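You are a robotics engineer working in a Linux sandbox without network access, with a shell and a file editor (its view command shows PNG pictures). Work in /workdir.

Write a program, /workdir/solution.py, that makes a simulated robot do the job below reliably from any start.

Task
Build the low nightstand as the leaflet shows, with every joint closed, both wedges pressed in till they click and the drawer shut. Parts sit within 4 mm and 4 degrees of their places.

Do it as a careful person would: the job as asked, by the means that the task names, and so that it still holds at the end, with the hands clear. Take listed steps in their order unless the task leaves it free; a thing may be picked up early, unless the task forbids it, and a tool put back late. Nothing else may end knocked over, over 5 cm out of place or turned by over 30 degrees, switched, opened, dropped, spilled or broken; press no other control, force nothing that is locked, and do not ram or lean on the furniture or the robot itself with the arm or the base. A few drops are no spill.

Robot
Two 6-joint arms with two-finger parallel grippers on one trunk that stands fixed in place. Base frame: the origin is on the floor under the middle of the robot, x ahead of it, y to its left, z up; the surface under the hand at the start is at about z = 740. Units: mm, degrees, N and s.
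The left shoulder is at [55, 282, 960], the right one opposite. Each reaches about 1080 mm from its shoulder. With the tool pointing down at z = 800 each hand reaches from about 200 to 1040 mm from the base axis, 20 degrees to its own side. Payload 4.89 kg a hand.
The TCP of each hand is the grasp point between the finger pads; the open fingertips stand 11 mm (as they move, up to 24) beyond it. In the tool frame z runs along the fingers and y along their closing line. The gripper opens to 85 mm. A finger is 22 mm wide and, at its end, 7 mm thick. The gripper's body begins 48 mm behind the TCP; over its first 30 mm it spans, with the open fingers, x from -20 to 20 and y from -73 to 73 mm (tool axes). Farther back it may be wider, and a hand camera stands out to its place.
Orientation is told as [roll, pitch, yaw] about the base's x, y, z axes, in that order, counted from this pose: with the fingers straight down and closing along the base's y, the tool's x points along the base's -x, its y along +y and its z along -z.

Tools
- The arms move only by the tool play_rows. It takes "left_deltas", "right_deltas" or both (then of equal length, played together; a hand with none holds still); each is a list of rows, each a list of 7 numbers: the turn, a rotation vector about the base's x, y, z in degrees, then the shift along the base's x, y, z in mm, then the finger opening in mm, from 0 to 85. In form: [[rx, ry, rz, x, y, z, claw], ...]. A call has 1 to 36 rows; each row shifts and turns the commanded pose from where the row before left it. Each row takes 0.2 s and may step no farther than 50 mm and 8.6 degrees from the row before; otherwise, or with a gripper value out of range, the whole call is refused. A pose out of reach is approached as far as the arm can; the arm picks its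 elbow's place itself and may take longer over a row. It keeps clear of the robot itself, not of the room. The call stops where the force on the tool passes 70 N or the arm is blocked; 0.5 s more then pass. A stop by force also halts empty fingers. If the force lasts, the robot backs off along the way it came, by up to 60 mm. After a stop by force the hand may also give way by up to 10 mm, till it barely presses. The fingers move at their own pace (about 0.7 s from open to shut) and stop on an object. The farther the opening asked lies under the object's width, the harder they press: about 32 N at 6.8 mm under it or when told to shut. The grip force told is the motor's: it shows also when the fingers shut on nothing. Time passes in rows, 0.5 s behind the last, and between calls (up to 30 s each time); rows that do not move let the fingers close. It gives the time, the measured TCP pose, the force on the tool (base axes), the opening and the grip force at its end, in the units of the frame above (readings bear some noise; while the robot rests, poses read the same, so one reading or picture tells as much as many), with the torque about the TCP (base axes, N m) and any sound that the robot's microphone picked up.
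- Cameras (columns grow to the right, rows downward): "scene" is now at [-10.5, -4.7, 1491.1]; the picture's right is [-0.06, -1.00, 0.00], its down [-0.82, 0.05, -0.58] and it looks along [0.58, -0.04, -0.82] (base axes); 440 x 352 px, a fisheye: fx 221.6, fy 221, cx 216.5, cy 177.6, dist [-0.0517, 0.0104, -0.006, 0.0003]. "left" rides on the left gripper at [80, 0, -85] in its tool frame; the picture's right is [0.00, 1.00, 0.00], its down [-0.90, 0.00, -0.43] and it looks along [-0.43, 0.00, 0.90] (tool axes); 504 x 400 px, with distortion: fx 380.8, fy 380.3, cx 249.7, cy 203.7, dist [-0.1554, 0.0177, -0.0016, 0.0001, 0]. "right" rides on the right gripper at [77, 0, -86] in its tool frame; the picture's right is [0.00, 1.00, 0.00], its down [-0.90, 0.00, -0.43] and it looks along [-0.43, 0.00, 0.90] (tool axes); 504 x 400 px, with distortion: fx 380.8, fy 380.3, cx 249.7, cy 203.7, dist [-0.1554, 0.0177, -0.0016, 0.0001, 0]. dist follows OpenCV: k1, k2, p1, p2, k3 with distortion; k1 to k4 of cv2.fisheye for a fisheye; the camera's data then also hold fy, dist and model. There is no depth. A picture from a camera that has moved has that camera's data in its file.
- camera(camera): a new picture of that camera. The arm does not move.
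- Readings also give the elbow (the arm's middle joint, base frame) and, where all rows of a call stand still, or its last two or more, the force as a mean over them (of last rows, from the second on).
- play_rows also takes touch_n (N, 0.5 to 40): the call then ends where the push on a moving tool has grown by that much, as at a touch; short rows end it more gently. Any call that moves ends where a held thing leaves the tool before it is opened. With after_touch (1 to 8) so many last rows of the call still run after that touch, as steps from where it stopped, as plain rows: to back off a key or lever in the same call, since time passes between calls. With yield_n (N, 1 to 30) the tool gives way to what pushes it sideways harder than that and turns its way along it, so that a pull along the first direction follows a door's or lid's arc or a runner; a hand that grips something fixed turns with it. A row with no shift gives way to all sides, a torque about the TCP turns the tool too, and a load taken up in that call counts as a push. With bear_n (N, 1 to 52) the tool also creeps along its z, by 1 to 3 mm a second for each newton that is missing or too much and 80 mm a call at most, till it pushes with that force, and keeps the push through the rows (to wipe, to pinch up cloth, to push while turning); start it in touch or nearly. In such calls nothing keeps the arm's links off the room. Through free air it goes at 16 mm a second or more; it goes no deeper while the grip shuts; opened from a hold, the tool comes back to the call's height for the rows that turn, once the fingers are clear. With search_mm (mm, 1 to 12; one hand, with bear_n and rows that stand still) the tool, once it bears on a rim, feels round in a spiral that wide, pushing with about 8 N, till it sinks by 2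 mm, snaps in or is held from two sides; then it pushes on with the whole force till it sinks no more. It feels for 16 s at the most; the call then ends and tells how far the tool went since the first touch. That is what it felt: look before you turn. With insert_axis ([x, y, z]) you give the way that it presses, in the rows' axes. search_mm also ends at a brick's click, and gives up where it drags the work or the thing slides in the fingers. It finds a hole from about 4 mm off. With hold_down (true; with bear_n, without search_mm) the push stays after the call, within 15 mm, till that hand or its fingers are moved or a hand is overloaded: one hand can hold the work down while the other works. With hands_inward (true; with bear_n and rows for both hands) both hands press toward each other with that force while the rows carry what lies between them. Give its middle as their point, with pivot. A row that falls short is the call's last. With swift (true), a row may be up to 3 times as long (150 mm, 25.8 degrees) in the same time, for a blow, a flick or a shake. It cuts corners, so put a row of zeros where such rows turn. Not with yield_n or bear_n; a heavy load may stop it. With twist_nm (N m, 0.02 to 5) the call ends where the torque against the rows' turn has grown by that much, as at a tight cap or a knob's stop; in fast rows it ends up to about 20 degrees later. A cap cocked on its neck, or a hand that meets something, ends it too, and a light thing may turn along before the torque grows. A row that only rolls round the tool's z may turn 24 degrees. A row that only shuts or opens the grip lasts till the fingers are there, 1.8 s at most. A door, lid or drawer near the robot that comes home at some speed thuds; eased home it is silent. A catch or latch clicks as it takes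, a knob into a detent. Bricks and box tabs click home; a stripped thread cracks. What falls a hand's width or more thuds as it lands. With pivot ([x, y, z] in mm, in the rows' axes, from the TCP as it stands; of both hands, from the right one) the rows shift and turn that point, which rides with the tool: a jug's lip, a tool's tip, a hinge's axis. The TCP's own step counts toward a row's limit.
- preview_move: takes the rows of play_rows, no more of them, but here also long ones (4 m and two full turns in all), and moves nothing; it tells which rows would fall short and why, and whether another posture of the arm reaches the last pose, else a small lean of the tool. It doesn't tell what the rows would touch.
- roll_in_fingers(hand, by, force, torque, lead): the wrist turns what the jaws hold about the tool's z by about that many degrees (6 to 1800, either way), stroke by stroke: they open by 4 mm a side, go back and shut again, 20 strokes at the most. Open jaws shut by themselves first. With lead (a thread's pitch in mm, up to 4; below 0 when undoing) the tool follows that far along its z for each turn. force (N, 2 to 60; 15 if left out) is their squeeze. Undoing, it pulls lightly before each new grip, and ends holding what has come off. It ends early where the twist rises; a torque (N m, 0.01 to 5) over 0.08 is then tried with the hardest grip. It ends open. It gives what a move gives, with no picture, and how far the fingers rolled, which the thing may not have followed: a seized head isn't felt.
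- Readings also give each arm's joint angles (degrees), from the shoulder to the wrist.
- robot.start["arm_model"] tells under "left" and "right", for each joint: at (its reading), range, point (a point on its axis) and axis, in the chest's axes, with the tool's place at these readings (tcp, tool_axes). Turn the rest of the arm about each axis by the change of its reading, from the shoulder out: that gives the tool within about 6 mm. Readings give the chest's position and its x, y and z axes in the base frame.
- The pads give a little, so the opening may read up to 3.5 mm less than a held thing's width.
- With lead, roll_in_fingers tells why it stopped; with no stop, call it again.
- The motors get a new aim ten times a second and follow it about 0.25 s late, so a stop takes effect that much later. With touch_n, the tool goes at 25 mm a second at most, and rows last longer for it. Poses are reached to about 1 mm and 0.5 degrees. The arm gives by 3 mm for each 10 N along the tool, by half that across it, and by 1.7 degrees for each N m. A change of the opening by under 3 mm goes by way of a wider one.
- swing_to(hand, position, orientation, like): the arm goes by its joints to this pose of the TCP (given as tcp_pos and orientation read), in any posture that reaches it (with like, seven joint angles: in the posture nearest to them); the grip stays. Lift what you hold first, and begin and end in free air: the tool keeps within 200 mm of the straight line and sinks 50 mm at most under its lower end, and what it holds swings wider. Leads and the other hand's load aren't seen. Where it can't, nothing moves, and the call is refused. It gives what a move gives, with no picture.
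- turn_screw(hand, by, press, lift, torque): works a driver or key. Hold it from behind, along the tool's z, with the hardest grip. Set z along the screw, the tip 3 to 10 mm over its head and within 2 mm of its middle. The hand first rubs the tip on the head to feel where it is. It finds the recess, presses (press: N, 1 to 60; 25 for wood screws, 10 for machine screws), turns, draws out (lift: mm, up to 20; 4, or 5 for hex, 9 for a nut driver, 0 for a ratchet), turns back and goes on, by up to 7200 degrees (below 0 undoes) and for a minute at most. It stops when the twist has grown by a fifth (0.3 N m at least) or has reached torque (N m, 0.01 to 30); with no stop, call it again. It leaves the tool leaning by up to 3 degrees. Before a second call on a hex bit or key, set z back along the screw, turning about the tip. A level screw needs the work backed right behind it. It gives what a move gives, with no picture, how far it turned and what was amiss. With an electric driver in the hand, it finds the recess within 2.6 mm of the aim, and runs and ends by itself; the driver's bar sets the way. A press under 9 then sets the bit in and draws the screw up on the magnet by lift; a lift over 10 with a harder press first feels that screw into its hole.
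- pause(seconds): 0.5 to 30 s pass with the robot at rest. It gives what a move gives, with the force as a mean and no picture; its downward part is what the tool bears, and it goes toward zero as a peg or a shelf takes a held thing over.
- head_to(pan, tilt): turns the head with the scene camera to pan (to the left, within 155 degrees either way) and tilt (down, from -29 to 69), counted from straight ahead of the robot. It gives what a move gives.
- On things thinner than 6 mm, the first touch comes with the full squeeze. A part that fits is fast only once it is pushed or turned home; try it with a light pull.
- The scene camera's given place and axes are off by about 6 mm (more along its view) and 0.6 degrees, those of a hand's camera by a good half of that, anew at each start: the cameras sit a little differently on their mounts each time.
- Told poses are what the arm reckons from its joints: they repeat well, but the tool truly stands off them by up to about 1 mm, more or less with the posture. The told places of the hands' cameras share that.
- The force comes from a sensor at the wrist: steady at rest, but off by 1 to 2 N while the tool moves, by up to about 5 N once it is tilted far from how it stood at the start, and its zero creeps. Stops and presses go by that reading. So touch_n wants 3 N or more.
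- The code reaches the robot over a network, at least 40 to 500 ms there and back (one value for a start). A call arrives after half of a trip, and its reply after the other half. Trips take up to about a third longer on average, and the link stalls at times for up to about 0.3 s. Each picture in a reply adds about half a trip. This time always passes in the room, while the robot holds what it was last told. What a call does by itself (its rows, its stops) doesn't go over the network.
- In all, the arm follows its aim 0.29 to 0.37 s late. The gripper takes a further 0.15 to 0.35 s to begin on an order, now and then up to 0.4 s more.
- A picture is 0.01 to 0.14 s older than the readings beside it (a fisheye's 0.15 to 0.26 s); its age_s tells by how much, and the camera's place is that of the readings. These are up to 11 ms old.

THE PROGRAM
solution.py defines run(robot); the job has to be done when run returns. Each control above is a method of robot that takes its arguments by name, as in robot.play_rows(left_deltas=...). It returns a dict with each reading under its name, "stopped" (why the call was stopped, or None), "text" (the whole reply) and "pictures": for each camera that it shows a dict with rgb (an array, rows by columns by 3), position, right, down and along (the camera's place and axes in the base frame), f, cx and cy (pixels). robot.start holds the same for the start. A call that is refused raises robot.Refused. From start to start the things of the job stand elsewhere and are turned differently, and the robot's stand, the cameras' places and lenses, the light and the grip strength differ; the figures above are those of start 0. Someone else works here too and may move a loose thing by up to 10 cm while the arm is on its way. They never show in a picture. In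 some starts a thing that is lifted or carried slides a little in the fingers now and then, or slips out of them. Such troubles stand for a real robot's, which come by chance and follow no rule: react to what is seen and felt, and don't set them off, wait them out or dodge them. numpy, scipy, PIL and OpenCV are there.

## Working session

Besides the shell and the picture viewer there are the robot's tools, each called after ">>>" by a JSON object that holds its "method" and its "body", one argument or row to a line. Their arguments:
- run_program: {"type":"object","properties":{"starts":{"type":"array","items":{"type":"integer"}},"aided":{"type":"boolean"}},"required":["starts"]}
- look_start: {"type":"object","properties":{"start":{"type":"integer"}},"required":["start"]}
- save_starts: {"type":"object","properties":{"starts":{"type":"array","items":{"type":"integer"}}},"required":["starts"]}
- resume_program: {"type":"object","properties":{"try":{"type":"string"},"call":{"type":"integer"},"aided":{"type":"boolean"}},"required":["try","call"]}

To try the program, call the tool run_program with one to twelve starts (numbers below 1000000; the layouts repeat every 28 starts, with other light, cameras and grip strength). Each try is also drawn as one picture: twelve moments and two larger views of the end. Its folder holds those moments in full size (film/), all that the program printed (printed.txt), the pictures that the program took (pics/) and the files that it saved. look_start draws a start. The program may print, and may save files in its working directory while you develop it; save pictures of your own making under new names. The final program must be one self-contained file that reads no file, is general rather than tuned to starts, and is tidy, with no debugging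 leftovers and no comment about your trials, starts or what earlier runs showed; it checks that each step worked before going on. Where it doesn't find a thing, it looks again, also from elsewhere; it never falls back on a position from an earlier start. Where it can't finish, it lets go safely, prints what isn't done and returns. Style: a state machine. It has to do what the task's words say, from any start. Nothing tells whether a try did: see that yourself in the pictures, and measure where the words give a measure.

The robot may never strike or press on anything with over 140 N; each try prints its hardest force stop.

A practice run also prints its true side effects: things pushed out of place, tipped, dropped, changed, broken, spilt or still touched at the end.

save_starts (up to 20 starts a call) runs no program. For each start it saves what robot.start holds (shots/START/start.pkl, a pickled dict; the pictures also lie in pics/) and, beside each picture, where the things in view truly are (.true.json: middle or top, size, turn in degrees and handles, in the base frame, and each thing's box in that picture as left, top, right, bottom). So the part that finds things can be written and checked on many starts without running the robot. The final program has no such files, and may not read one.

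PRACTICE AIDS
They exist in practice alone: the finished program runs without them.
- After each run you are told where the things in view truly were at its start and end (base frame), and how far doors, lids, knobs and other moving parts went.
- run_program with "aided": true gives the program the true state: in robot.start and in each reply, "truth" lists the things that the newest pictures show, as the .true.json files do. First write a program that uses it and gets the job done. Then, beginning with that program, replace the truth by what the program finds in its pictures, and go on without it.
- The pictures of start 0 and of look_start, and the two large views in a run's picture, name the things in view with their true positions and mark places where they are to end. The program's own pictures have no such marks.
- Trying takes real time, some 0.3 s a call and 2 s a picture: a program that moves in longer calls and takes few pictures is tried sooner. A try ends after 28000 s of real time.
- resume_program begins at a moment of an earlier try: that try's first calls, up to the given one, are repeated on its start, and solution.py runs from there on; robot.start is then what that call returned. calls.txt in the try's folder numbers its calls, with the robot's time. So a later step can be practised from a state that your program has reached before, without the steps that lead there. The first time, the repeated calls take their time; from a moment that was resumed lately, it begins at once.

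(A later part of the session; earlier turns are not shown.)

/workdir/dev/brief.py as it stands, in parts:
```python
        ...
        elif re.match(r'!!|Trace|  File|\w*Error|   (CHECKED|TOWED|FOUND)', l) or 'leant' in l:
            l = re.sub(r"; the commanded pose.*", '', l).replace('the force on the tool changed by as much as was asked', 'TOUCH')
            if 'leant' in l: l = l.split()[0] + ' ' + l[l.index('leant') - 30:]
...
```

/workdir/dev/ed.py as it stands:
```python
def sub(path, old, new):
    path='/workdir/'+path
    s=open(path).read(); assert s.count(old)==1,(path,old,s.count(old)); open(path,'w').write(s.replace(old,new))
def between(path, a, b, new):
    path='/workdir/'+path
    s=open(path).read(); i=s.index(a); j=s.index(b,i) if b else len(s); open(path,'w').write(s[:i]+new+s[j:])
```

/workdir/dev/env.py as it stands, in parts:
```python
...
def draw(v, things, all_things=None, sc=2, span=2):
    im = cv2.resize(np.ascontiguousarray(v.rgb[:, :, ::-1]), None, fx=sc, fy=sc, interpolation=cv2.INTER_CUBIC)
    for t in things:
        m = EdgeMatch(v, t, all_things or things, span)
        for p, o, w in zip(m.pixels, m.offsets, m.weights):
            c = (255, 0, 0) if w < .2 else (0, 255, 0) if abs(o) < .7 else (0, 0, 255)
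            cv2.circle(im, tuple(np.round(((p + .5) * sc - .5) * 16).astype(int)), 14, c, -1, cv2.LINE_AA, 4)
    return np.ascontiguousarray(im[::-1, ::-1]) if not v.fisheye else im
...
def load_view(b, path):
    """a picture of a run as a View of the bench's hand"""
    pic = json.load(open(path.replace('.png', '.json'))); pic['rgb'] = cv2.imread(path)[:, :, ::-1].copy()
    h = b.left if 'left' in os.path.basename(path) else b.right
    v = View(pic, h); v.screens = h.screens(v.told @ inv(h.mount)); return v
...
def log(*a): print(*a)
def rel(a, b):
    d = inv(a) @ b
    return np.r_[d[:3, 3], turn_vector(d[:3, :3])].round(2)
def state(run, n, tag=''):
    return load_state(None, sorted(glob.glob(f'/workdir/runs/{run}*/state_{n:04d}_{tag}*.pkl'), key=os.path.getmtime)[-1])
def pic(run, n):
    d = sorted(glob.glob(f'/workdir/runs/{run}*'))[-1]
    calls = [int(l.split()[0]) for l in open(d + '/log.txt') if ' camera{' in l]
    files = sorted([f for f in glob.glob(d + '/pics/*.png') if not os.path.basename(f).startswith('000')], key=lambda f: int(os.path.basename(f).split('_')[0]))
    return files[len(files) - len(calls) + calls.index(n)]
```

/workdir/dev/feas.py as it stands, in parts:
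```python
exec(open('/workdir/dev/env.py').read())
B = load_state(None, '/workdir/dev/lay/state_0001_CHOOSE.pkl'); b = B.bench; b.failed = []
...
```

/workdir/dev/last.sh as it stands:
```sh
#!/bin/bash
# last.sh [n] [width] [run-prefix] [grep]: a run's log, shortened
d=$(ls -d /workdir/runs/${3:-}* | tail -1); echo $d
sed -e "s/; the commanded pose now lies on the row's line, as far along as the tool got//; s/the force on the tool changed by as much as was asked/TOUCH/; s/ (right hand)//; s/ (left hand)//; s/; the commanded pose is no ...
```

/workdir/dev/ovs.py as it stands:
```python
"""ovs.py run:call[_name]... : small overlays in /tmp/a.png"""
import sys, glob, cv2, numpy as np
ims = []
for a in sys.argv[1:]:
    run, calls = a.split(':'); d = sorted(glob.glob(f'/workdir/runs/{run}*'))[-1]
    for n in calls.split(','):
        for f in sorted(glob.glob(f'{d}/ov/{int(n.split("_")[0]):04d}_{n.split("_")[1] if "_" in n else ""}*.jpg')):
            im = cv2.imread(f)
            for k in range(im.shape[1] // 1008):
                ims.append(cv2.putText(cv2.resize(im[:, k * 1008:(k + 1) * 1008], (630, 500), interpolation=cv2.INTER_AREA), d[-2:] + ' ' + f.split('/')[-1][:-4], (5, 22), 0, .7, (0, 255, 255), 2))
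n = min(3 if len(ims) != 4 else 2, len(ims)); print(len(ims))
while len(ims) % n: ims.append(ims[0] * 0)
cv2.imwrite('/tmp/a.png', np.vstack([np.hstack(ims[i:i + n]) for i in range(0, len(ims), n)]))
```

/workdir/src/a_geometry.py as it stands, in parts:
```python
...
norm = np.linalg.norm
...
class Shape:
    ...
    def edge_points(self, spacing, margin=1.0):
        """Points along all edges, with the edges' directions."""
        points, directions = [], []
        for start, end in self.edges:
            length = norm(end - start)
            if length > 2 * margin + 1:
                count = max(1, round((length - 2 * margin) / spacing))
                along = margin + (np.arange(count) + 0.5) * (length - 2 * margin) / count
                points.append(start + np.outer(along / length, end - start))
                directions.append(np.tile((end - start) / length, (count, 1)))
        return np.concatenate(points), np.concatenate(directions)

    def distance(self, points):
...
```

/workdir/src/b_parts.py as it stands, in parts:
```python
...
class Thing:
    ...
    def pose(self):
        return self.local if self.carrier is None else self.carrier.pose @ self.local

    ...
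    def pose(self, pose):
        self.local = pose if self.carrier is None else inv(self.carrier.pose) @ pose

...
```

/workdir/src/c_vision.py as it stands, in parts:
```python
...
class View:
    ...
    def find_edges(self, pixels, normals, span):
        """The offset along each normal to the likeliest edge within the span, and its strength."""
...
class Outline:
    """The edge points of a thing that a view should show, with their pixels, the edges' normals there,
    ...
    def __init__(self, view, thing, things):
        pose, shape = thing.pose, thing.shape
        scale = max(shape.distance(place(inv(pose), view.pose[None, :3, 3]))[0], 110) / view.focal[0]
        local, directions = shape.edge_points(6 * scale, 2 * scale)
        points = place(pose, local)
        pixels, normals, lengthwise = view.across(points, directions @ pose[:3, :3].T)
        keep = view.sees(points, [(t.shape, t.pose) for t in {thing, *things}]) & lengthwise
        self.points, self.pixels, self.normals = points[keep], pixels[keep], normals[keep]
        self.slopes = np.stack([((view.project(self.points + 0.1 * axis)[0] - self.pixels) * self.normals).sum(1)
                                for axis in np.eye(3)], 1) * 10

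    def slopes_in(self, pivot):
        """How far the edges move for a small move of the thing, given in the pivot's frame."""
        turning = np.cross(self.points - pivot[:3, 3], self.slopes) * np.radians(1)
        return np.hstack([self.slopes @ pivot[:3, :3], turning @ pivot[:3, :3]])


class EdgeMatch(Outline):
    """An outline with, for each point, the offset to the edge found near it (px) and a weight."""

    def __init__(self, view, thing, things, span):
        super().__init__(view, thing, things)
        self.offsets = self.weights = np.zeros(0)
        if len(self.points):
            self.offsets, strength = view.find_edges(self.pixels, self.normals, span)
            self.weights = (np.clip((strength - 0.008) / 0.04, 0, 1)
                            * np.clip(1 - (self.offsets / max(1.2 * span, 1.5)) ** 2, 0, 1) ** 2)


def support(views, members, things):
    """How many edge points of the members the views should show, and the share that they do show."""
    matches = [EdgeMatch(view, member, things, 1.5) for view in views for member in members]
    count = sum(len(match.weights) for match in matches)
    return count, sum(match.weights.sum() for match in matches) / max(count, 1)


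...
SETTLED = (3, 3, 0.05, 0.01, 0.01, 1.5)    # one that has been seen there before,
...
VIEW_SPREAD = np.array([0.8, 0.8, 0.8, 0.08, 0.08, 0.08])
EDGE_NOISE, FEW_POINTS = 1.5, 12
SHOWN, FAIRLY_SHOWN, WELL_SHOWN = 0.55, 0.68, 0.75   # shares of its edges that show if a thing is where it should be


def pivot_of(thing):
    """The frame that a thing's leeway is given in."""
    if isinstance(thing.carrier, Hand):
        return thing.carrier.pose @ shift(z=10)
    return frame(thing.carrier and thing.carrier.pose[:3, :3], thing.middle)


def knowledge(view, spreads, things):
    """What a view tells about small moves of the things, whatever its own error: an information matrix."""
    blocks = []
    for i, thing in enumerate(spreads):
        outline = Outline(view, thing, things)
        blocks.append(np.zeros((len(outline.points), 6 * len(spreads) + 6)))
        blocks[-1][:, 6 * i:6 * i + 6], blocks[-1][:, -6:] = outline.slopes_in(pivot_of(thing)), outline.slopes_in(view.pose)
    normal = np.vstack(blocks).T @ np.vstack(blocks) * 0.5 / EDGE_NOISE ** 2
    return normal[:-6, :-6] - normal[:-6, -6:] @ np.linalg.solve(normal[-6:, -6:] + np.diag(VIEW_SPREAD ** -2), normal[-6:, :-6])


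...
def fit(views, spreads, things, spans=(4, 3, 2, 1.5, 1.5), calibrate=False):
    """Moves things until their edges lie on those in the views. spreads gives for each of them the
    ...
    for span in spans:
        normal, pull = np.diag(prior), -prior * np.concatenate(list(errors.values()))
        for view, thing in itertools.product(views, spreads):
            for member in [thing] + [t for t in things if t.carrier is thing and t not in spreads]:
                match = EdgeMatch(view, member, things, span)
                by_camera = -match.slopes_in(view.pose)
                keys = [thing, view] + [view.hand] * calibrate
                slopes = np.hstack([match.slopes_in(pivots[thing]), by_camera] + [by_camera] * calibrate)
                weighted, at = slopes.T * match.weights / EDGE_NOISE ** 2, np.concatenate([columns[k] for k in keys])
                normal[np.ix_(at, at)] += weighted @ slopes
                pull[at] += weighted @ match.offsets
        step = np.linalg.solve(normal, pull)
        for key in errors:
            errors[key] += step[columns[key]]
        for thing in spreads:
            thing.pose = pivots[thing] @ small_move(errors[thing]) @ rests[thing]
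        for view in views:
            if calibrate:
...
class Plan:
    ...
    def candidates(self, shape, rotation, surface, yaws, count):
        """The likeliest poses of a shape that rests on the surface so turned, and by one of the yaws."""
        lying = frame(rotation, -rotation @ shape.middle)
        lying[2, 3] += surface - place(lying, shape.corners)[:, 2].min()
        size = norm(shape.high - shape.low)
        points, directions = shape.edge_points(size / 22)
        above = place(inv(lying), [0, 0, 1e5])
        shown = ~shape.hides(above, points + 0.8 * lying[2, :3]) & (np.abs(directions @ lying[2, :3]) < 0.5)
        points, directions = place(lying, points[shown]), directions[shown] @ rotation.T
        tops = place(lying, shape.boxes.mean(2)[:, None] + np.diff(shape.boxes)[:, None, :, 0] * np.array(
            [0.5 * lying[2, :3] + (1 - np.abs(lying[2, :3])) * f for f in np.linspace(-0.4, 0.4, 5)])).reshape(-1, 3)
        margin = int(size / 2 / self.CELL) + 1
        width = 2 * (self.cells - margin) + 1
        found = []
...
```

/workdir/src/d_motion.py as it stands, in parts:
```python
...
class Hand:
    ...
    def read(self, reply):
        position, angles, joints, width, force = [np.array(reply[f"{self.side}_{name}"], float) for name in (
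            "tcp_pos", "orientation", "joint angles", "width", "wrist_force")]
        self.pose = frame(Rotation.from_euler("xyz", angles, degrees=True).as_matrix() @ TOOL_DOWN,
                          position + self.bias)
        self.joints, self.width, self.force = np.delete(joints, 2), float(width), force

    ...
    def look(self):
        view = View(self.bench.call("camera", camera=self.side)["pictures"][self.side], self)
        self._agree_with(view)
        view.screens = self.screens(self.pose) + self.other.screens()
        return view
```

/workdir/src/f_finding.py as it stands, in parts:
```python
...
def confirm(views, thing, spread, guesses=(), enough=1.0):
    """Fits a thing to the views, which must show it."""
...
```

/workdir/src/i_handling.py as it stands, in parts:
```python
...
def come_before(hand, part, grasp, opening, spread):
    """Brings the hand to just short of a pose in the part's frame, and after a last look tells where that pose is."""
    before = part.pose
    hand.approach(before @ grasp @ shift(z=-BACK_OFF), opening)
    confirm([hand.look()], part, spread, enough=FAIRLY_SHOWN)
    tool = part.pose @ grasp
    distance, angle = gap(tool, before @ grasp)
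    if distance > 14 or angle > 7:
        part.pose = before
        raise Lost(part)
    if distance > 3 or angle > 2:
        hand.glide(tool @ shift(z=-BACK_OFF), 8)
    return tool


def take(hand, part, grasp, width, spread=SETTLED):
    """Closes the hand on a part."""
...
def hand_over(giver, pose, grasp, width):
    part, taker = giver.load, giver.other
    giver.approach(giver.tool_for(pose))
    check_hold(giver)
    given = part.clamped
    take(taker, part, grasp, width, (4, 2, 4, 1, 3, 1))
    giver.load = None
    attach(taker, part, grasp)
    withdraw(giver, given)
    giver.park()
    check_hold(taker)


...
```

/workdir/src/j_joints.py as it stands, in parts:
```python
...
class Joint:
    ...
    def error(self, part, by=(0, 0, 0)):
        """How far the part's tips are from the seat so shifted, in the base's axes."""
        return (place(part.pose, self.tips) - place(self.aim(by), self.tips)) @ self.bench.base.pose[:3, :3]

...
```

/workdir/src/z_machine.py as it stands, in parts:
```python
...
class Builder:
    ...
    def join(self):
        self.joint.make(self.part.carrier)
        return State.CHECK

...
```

```bash
cd /workdir; ls -l --time-style=full-iso solution.py runs/029*/state_0202* runs/029*/log.txt | cut -c30-; dev/last.sh 40 200 029 "FIT|STEP|doubt|TROUBLE|##" | head -24; python dev/ovs.py 029:214,216,219,224,226
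```

```text
215 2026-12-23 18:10:20.204028235 +0000 runs/029_start0/log.txt
409 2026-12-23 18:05:59.318182793 +0000 runs/029_start0/state_0202_CHOOSE.pkl
715 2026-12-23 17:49:21.646185283 +0000 solution.py
/workdir/runs/029_start0
   STEP PICK_UP hand 0 w 8.0 cover 1.00 [ 0. 87. 76.] [-0.   -0.97 -0.26] station [817.   1. 904.] 2205 4.8s
## 202 PICK_UP lowest back board t=0
   FIT back board 1 n=87 share=0.88 moved [ 0.3  0.  -0.   0.  -0.  -0. ] mine-true [0.0 -1.0 -0.1] tilt 0
   FIT back board 1 n=67 share=0.96 moved [ 0.1  0.2 -0.2  0.  -1.1  0. ] mine-true [-0.5 -1.5 1.5] tilt 0
   doubt 6.77 -> 0.28 with 1 views 0.5s
   FIT back board 2 n=220 share=0.82 moved [ 0.8  0.8 -0.2  0.  -0.1  0.3] mine-true [-1.1 -0.9 -0.9] tilt 0
   STEP HAND_OVER hand 0 w 8.0 cover 1.00 [-1. 87. 77.] [ 0.   -0.96 -0.26] station [783. -99. 885.] 2205 1.4s
## 211 HAND_OVER lowest back board t=596
   FIT back board 1 n=69 share=0.97 moved [ 0.1 -0.1 -0.2  0.  -1.8 -0.2] mine-true [-1.4 -3.0 0.9] tilt 90
   doubt 10.44 -> 0.29 with 1 views 0.3s
   FIT back board 2 n=277 share=0.92 moved [ 0.4 -0.7  0.9  0.1  0.2 -0. ] mine-true [0.9 -1.3 0.3] tilt 90
   FIT back board 1 n=163 share=0.85 moved [ 8.8 -0.1 15.7  0.  -0.9  0. ] mine-true [18.3 -2.8 0.3] tilt 90
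!! TROUBLE 219 HAND_OVER the back board is not where it was
## 219 FIND lowest back board t=625
   STEP HAND_OVER hand 0 w 8.0 cover 1.00 [-0. 87. 78.] [ 0.   -0.97 -0.26] station [783. -99. 885.] 2465 1.4s
## 219 HAND_OVER lowest back board t=625
   FIT back board 1 n=68 share=0.95 moved [ 0.2  0.2 -0.8  0.1 -2.2 -0.2] mine-true [-1.4 -2.6 -0.1] tilt 90
   doubt 10.44 -> 0.29 with 1 views 0.4s
   FIT back board 2 n=255 share=0.91 moved [-0.1  0.2 -0.1  0.1  0.  -0.1] mine-true [0.2 -0.4 -0.4] tilt 90
   FIT back board 1 n=132 share=0.92 moved [ 8.8 -0.1  2.1 -0.1  5.2 -0. ] mine-true [9.6 12.4 -0.5] tilt 90
!! TROUBLE 226 HAND_OVER the back board is not where it was
## 226 FIND lowest back board t=650
   STEP HAND_OVER hand 0 w 8.0 cover 1.00 [-0. 87. 78.] [ 0.   -0.97 -0.26] station [ 789.  -58. 1022.] 2205 2.1s
7
```

View /tmp/a.png

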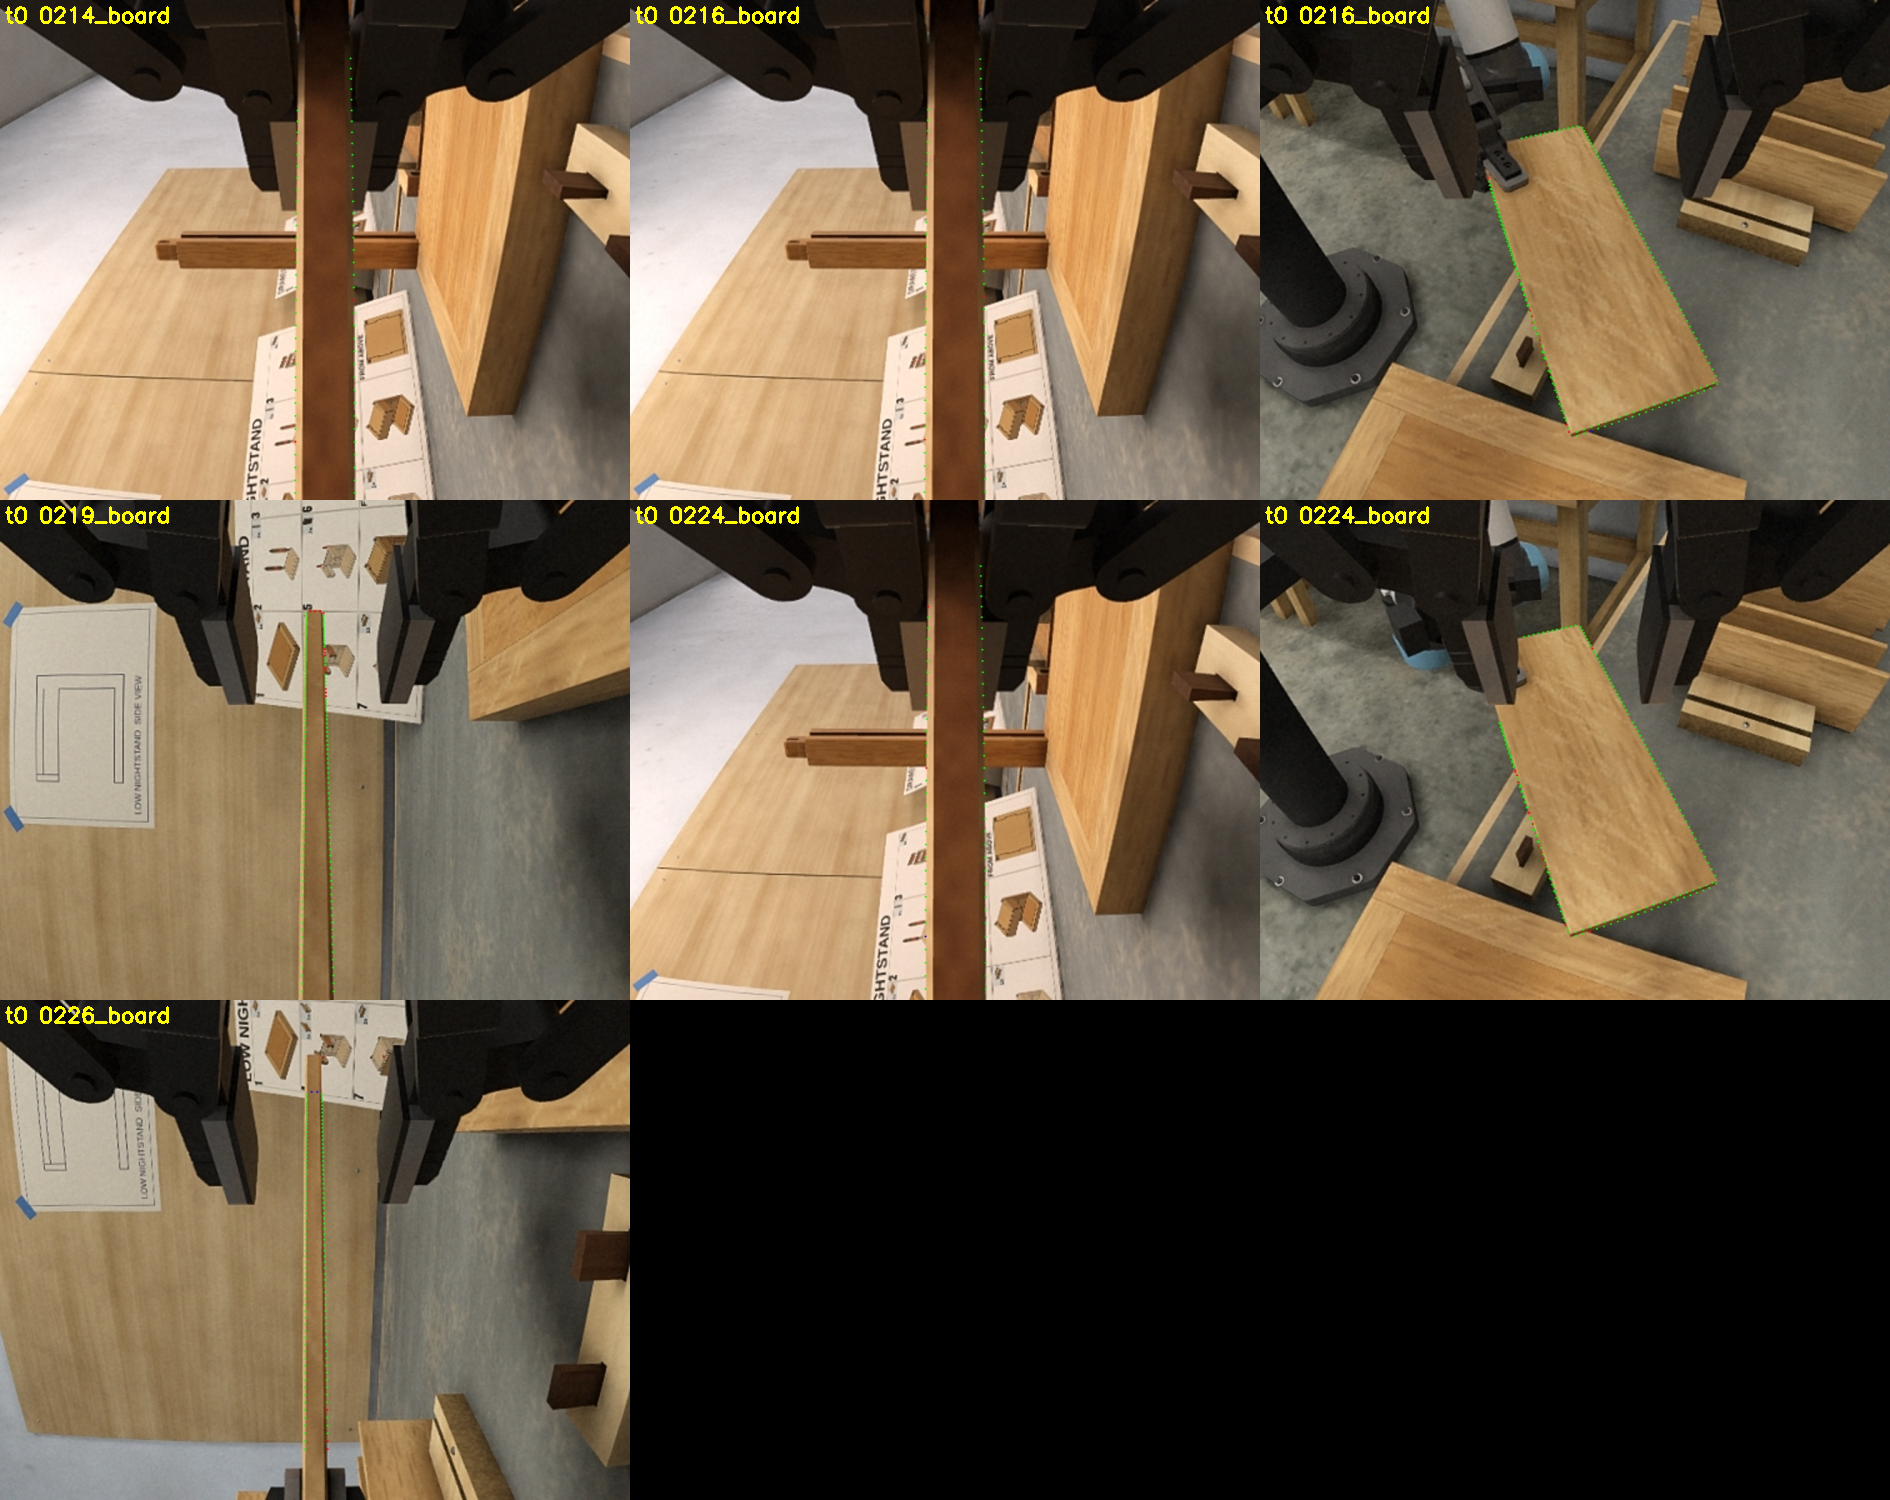

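```bash
cd /workdir; python - <<'E'
s=open('/workdir/dev/env.py').read()
i=s.index('def pic(run, n):')
open('/workdir/dev/env.py','w').write(s[:i]+'''def pic(run, n):
    d = sorted(glob.glob(f'/workdir/runs/{run}*'))[-1]
    calls = [int(l.split()[0]) for l in open(d + '/log.txt') if ' camera{' in l]
    files = sorted([f for f in glob.glob(d + '/pics/*.png') if not os.path.basename(f).startswith('000')], key=lambda f: int(os.path.basename(f).split('_')[0]))
    return files[len(files) - len(calls) + calls.index(n)]
''')
E
cat > /tmp/t.py <<'E'
exec(open('/workdir/dev/env.py').read())
ims = []
for run, n, c in (('029', 219, 219), ('029', 226, 226), ('028_start3', 221, 220)):
    B = state(run, n); b = B.bench; t = B.part; v = load_view(b, pic(run, c)); sp = (4, 2, 4, 1, 3, 1) if t.carrier else SETTLED
    print(support([v], [t], b.things)); p = t.pose; a = draw(v, [t], b.things)
    fit([v], {t: sp}, b.things, (6, 4, 3, 2, 1.5)); print(support([v], [t], b.things), rel(p, t.pose), v.own_error)
    ims += [a[:, 380:630], draw(v, [t], b.things)[:, 380:630]]
cv2.imwrite('/tmp/a.png', np.hstack(ims))
E
python /tmp/t.py
```

```text
(170, np.float64(0.3395685846585629))
(163, np.float64(0.851461858865435)) [ -0.06 -14.13 -11.16  -0.95  -0.01  -0.  ] [ 0.01 -0.07 -0.71  0.01  0.    0.  ]
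(146, np.float64(0.4360685696619519))
(140, np.float64(0.9113303285242178)) [ -0.01   6.83 -15.94   4.82   0.02   0.1 ] [ 0.02  0.18 -0.35 -0.    0.    0.  ]
(87, np.float64(0.4870496442940636))
(82, np.float64(0.7185084536278296)) [ -0.23 -10.94  -0.    -0.    -0.     0.19] [ 0.01  0.3  -0.8  -0.   -0.   -0.01]
```

View /tmp/a.png

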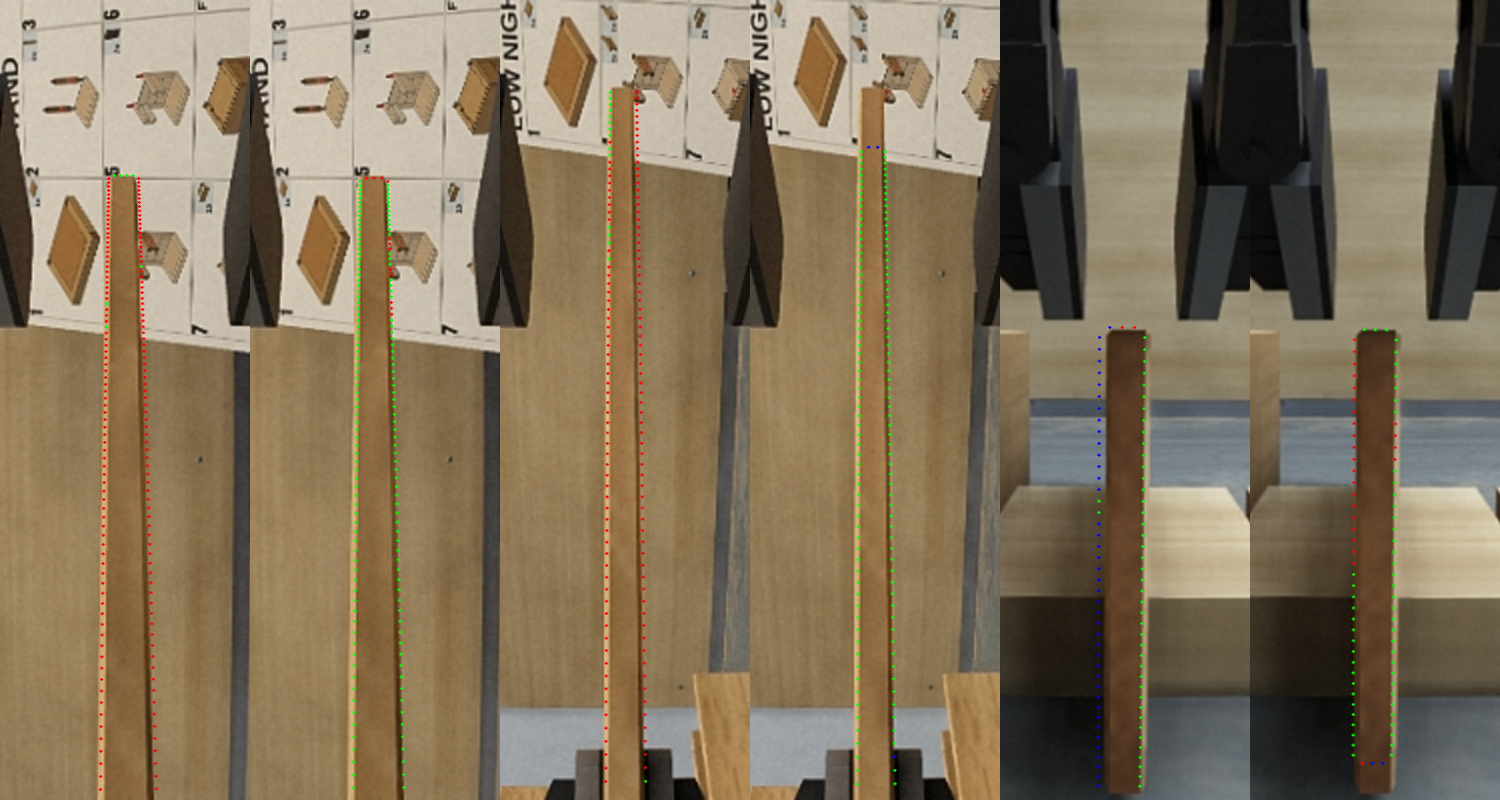

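```bash
cd /workdir; cat > /tmp/e.py <<'E'
exec(open('/workdir/dev/ed.py').read())
sub('src/a_geometry.py', '''        """Points along all edges, with the edges' directions."""
        points, directions = [], []
''', '''        """Points along all edges, with the edges' directions and numbers."""
        points, directions, numbers = [], [], []
''')
sub('src/a_geometry.py', '''        return np.concatenate(points), np.concatenate(directions)
''', '''                numbers += [len(points)] * count
        return np.concatenate(points), np.concatenate(directions), np.array(numbers)
''')
sub('src/c_vision.py', '''points, directions = shape.edge_points(size / 22)''', '''points, directions, _ = shape.edge_points(size / 22)''')
sub('src/c_vision.py', '''local, directions = shape.edge_points(6 * scale, 2 * scale)''', '''local, directions, numbers = shape.edge_points(6 * scale, 2 * scale)''')
sub('src/c_vision.py', '''                                for axis in np.eye(3)], 1) * 10
''', '''                                for axis in np.eye(3)], 1) * 10
        self.membership = (numbers[keep, None] == np.unique(numbers[keep])) * 1.0
        self.bluntness = BLUNTNESS * norm(self.slopes, axis=1) @ self.membership / self.membership.sum(0)

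    def weigh(self, slopes, weights):
        """The slopes, transposed and weighted for least squares; the points of one edge share an error."""
        weights = weights / EDGE_NOISE ** 2
        weighted, totals = slopes.T * weights, weights @ self.membership + self.bluntness ** -2
        return weighted - weighted @ self.membership / totals @ (self.membership.T * weights)
''')
sub('src/c_vision.py', '''            self.offsets, strength = view.find_edges(self.pixels, self.normals, span)
''', '''            span = max(span, 2 * np.median(self.membership @ self.bluntness))
            self.offsets, strength = view.find_edges(self.pixels, self.normals, span)
''')
sub('src/c_vision.py', '''                weighted, at = slopes.T * match.weights / EDGE_NOISE ** 2, np.concatenate([columns[k] for k in keys])
''', '''                weighted, at = match.weigh(slopes, match.weights), np.concatenate([columns[k] for k in keys])
''')
sub('src/c_vision.py', '''    blocks = []
    for i, thing in enumerate(spreads):
        outline = Outline(view, thing, things)
        blocks.append(np.zeros((len(outline.points), 6 * len(spreads) + 6)))
        blocks[-1][:, 6 * i:6 * i + 6], blocks[-1][:, -6:] = outline.slopes_in(pivot_of(thing)), outline.slopes_in(view.pose)
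    normal = np.vstack(blocks).T @ np.vstack(blocks) * 0.5 / EDGE_NOISE ** 2
''', '''    normal = np.zeros((6 * len(spreads) + 6,) * 2)
    for i, thing in enumerate(spreads):
        outline = Outline(view, thing, things)
        slopes = np.zeros((len(outline.points), len(normal)))
        slopes[:, 6 * i:6 * i + 6], slopes[:, -6:] = outline.slopes_in(pivot_of(thing)), outline.slopes_in(view.pose)
        normal += outline.weigh(slopes, np.full(len(slopes), 0.5)) @ slopes
''')
sub('src/c_vision.py', '''EDGE_NOISE, FEW_POINTS = 1.5, 12
''', '''EDGE_NOISE, FEW_POINTS = 1.5, 12
BLUNTNESS = 0.4   # mm by which an eased edge may seem to lie beside its place
''')
sub('src/i_handling.py', '''    confirm([hand.look()], part, spread, enough=FAIRLY_SHOWN)
    tool''', '''    if not isinstance(part.carrier, Hand):
        confirm([hand.look()], part, spread, enough=FAIRLY_SHOWN)
    tool''')
sub('src/i_handling.py', '''    take(taker, part, grasp, width, (4, 2, 4, 1, 3, 1))''', '''    take(taker, part, grasp, width)''')
E
python /tmp/e.py; python /tmp/t.py; grep -n "edge_points" -r src dev/*.py | grep -v "def " | cut -c1-120; awk '$1==51{p=1} $1==93{p=0} p' runs/028_start1*/log.txt | sed -e "s/; the commanded pose.*//; s/the force on the tool changed by as much as was asked/TOUCH/; s/, / /g; s/stopped in row//; s/(right hand)//" | grep -vE "camera|view errors|doubt|FIT" | cut -c1-190 | awk '/align/{a=$0; next} /touch_n/{if (a) print a; a=""; print; next} /ALL/' 
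```

```text
(170, np.float64(0.5792698232594157))
(164, np.float64(0.5817297630899703)) [-0.04 -1.82 -2.22 -0.82 -0.02 -0.03] [ 0.    0.06 -0.12  0.    0.   -0.  ]
(146, np.float64(0.5004399626582824))
(152, np.float64(0.8511722715236563)) [ 0.27  6.13 -4.44  4.58  0.06 -0.1 ] [-0.08 -0.03  0.05 -0.   -0.   -0.  ]
(87, np.float64(0.5054773117778778))
(85, np.float64(0.6974179534911887)) [-0.39 -0.83 -0.   -0.   -0.    0.21] [ 0.02  0.34 -0.09 -0.01 -0.   -0.02]
src/c_vision.py:118:        local, directions, numbers = shape.edge_points(6 * scale, 2 * scale)
src/c_vision.py:374:        points, directions, _ = shape.edge_points(size / 22)
   ALL post 3 n=308 share=0.83 moved [-0.2 -0.2 -0.1  0.2 -0.   0.1] mine-true [2.5 -0.6 0.3] tilt 1
   ALL base 3 n=590 share=0.87 moved [-0.1  0.4 -0.   0.  -0.   0.2] mine-true [0.0 -0.4 0.0] tilt 0
      align [[0.23 0.34 -0.0]]
62 t=163.4 {'touch_n': 6} Rx11 d=[0.0 -0.0 -41.0] c=0 -> [1055.1 -231.8 927.7] [0.9 -60.1 0.2] F[-1.1 -0.6 -0.1] M[-0.01 -0.26 0.02] w=34.0 g=40.4 [" 4 : TOUCH
63 t=164.9 {'touch_n': 12} Rx10 d=[0.0 -0.0 -39.9] c=0 -> [1054.4 -231.7 927.6] [1.0 -60.7 0.1] F[-1.2 -0.4 0.5] M[-0.03 -0.28 -0.01] w=34.0 g=40.1 [" 4 : TOUCH
   ALL post 3 n=311 share=0.83 moved [-0.2 -0.2 -0.2  0.2  0.   0.1] mine-true [1.5 -1.4 0.8] tilt 1
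   ALL base 3 n=619 share=0.89 moved [ 0.1 -0.4 -0.   0.  -0.  -0. ] mine-true [0.1 -0.9 -0.0] tilt 0
      align [[-0.31 -0.14 -0.32]]
71 t=174.8 {'touch_n': 6} Rx11 d=[0.0 -0.0 -40.7] c=0 -> [1054.2 -231.7 927.8] [0.2 -60.4 1.3] F[-1.1 -0.4 0.0] M[-0.04 -0.21 0.02] w=34.0 g=39.8 [" 4 : TOUCH
72 t=176.4 {'touch_n': 12} Rx11 d=[0.0 -0.0 -40.4] c=0 -> [1054.2 -231.5 927.6] [0.0 -60.9 1.4] F[-1.1 -0.6 0.1] M[-0.03 -0.4 0.05] w=34.0 g=40.4 [" 5 : TOUCH
   ALL post 3 n=309 share=0.83 moved [-0.4 -0.1 -0.2  0.1  0.   0. ] mine-true [2.2 -0.9 0.5] tilt 1
   ALL base 3 n=609 share=0.90 moved [ 0.1 -0.  -0.   0.  -0.   0. ] mine-true [0.2 -0.9 -0.0] tilt 0
      align [[-0.1 -0.39 0.12]]
80 t=186.1 {'touch_n': 6} Rx11 d=[0.0 -0.0 -41.1] c=0 -> [1054.9 -232.2 927.6] [0.0 -60.8 1.9] F[-1.4 -0.8 0.0] M[-0.01 -0.25 0.05] w=34.0 g=39.4 [" 4 : TOUCH
81 t=187.7 {'touch_n': 12} Rx11 d=[0.0 -0.0 -40.3] c=0 -> [1055.0 -232.2 927.4] [0.0 -61.2 2.0] F[-0.5 -0.2 0.0] M[-0.05 -0.38 -0.02] w=34.0 g=39.9 [" 5 : TOUCH
   ALL post 3 n=308 share=0.84 moved [-0.4 -0.2 -0.1  0.   0.   0. ] mine-true [1.8 -1.7 0.6] tilt 1
   ALL base 3 n=614 share=0.89 moved [ 0.1 -0.2 -0.   0.  -0.  -0. ] mine-true [0.3 -1.1 -0.0] tilt 0
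      align [[0.31 -0.45 -0.52]]
89 t=198.0 {'touch_n': 6} Rx11 d=[0.0 -0.0 -40.5] c=0 -> [1054.9 -232.2 924.1] [-0.2 -62.0 1.4] F[-2.1 -0.2 -0.5] M[-0.04 -0.23 -0.07] w=34.0 g=40.1 [" 4 : TOUCH
90 t=200.6 {'touch_n': 12} Rx10 d=[0.0 -0.0 -37.5] c=0 -> [1055.1 -232.4 899.3] [-0.1 -61.7 1.1] F[-2.4 -0.5 -5.8] M[-0.04 -0.18 -0.05] w=34.0 g=40.4 [" 10 : TOUCH
```

```bash
cd /workdir; cat > dev/join.sh <<'E'
#!/bin/bash
# join.sh run from to: the pushes of a joint
awk -v b=$2 -v c=$3 '$1==b{p=1} $1==c{p=0} p' $(ls -d /workdir/runs/$1* | tail -1)/log.txt | sed -e "s/; the commanded pose[^\"']*//; s/the force on the tool changed by as much as was asked/TOUCH/; s/, / /g; s/stopped in row//; s/(right hand)//; s/(left hand)//; s/{'touch_n': /T/; s/ t=[0-9.]*//" | grep -vE "camera|view errors|doubt|FIT" | cut -c1-${4:-170} | awk '/align/{a=$0; next} /^[0-9]* T/{if (a) print a; a=""; print; next} /ALL|leant|CHECKED|TROUBLE/'
E
chmod +x dev/join.sh; dev/join.sh 028_start2 138 207 | grep -v "ALL base" | tail -24; awk '$1==196{p=1} $1==207{p=0} p' runs/028_start2*/log.txt | grep -E "^(196|197|203|204|205|206) " | cut -c1-150; grep -E "^20[34]" runs/028_start2*/calls.txt | cut -c1-200
```

```text
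   ALL post 2 n=195 share=0.89 moved [-0.  -0.1  0.   0.1 -0.   0. ] mine-true [0.5 -0.7 -0.5] tilt 2
      align [[-0.04 0.11 0.35]]
166 T6} Rx11 d=[-0.0 0.0 -41.4] c=0 -> [1039.0 -224.4 891.8] [0.7 -64.6 -26.5] F[3.5 0.6 -0.8] M[-0.08 0.1 -0.3] w=33.8 g=19.6 [" 4 : TOUCH's line as far along as the too
167 T12} Rx10 d=[-0.0 0.0 -39.4] c=0 -> [1038.9 -224.3 890.5] [1.0 -64.8 -26.7] F[2.4 0.6 -0.3] M[-0.13 0.14 -0.28] w=33.8 g=19.9 [" 4 : TOUCH's line as far along as the 
   ALL post 2 n=194 share=0.91 moved [ 0.1 -0.1  0.  -0.  -0.  -0. ] mine-true [1.0 -0.9 -0.2] tilt 1
      align [[-0.43 0.16 -0.15]]
175 T6} Rx11 d=[-0.0 -0.0 -40.9] c=0 -> [1038.8 -224.5 890.4] [1.0 -65.9 -26.7] F[2.9 0.7 -0.7] M[-0.09 0.18 -0.31] w=33.8 g=19.8 [" 4 : TOUCH's line as far along as the 
176 T12} Rx11 d=[-0.0 -0.0 -40.0] c=0 -> [1038.8 -224.8 888.7] [0.8 -65.7 -26.7] F[3.2 0.6 -1.0] M[-0.05 0.16 -0.29] w=33.8 g=19.9 [" 4 : TOUCH's line as far along as the
!! TROUBLE 177 JOIN the left post does not go in
178 T25} Rx6 d=[0.0 0.0 45.0] c=0 -> [1039.2 -224.4 938.9] [1.2 -65.0 -27.0] F[2.5 0.5 -1.4] M[-0.06 0.09 -0.27] w=33.8 g=19.8 
   ALL post 2 n=196 share=0.90 moved [-0.  -0.  -0.1  0.  -0.   0. ] mine-true [1.2 -0.5 0.5] tilt 1
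      align [[-0.21 -0.01 0.47]]
186 T6} Rx11 d=[-0.0 -0.0 -41.5] c=0 -> [1038.8 -223.9 888.4] [0.2 -67.1 -26.1] F[3.6 1.0 -1.2] M[-0.11 0.02 -0.37] w=33.8 g=19.7 [" 4 : TOUCH's line as far along as the 
187 T12} Rx10 d=[-0.0 -0.0 -39.5] c=0 -> [1038.1 -223.8 887.2] [0.7 -67.2 -26.8] F[3.0 0.0 -1.1] M[-0.16 0.13 -0.33] w=33.8 g=19.7 [" 4 : TOUCH's line as far along as the
   ALL post 2 n=195 share=0.91 moved [-0.  -0.  -0.   0.1 -0.   0.1] mine-true [0.8 -0.6 -0.1] tilt 2
      align [[-0.23 -0.53 0.15]]
195 T6} Rx11 d=[-0.0 -0.0 -41.2] c=0 -> [1037.8 -224.9 886.7] [1.2 -68.3 -26.5] F[2.9 0.7 -1.3] M[-0.09 0.1 -0.31] w=33.8 g=19.3 [" 5 : TOUCH's line as far along as the t
196 T12} Rx10 d=[-0.0 -0.0 -39.6] c=0 -> [1037.7 -224.8 885.6] [0.9 -68.7 -26.3] F[2.9 0.7 -1.5] M[-0.08 0.08 -0.32] w=33.8 g=19.6 [" 4 : TOUCH's line as far along as the
   ALL post 2 n=192 share=0.88 moved [ 0.1 -0.  -0.   0.1 -0.   0. ] mine-true [0.5 -1.0 0.3] tilt 2
      align [[0.02 0.36 -0.36]]
203 T6} Rx11 d=[-0.0 -0.0 -40.6] c=0 -> [1038.7 -225.1 859.2] [0.5 -70.3 -25.9] F[2.5 0.8 -1.5] M[-0.12 0.14 -0.42] w=33.8 g=19.7 [" 10 : TOUCH's line as far along as the
204 T12} Rx5 d=[-0.0 -0.0 -16.7] c=0 -> [1038.1 -224.7 852.4] [0.4 -70.8 -26.0] F[5.4 -1.9 -6.0] M[-0.13 0.26 -0.57] w=33.8 g=19.3 ['the right forearm leant on something 
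205  Rx1 d=[0.0 0.0 0.0] c=42 -> [1040.9 -224.6 852.5] [0.7 -70.7 -26.6] F[2.7 0.9 -1.1] M[-0.08 0.09 -0.34] w=41.4 g=0.2 ['the right forearm leant on something up to 65 
206  Rx6 d=[-56.1 27.2 21.8] c=42 -> [982.2 -197.0 864.2] [0.1 -70.4 -25.4] F[2.9 0.8 -1.3] M[-0.05 0.07 -0.32] w=41.4 g=0.1 ['the right forearm leant on something up to 
196 t=459.4 {'touch_n': 12} Rx10 d=[-0.0, -0.0, -39.6] c=0 -> [1037.7, -224.8, 885.6] [0.9, -68.7, -26.3] F[2.9, 0.7, -1.5] M[-0.08, 0.08, -0.32] w=33
197 t=460.3  Rx1 d=[-0.1, -0.4, 4.7] c=0 -> [1037.1, -225.6, 890.0] [1.2, -68.0, -26.6] F[3.0, 0.9, -1.6] M[-0.1, 0.07, -0.35] w=33.8 g=19.4 
203 t=474.3 {'touch_n': 6} Rx11 d=[-0.0, -0.0, -40.6] c=0 -> [1038.7, -225.1, 859.2] [0.5, -70.3, -25.9] F[2.5, 0.8, -1.5] M[-0.12, 0.14, -0.42] w=33.
204 t=476.0 {'touch_n': 12} Rx5 d=[-0.0, -0.0, -16.7] c=0 -> [1038.1, -224.7, 852.4] [0.4, -70.8, -26.0] F[5.4, -1.9, -6.0] M[-0.13, 0.26, -0.57] w=33
205 t=477.9  Rx1 d=[0.0, 0.0, 0.0] c=42 -> [1040.9, -224.6, 852.5] [0.7, -70.7, -26.6] F[2.7, 0.9, -1.1] M[-0.08, 0.09, -0.34] w=41.4 g=0.2 ['the righ
206 t=480.6  Rx6 d=[-56.1, 27.2, 21.8] c=42 -> [982.2, -197.0, 864.2] [0.1, -70.4, -25.4] F[2.9, 0.8, -1.3] M[-0.05, 0.07, -0.32] w=41.4 g=0.1 ['the r
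203 474.3 s play_rows
204 476.0 s play_rows
```

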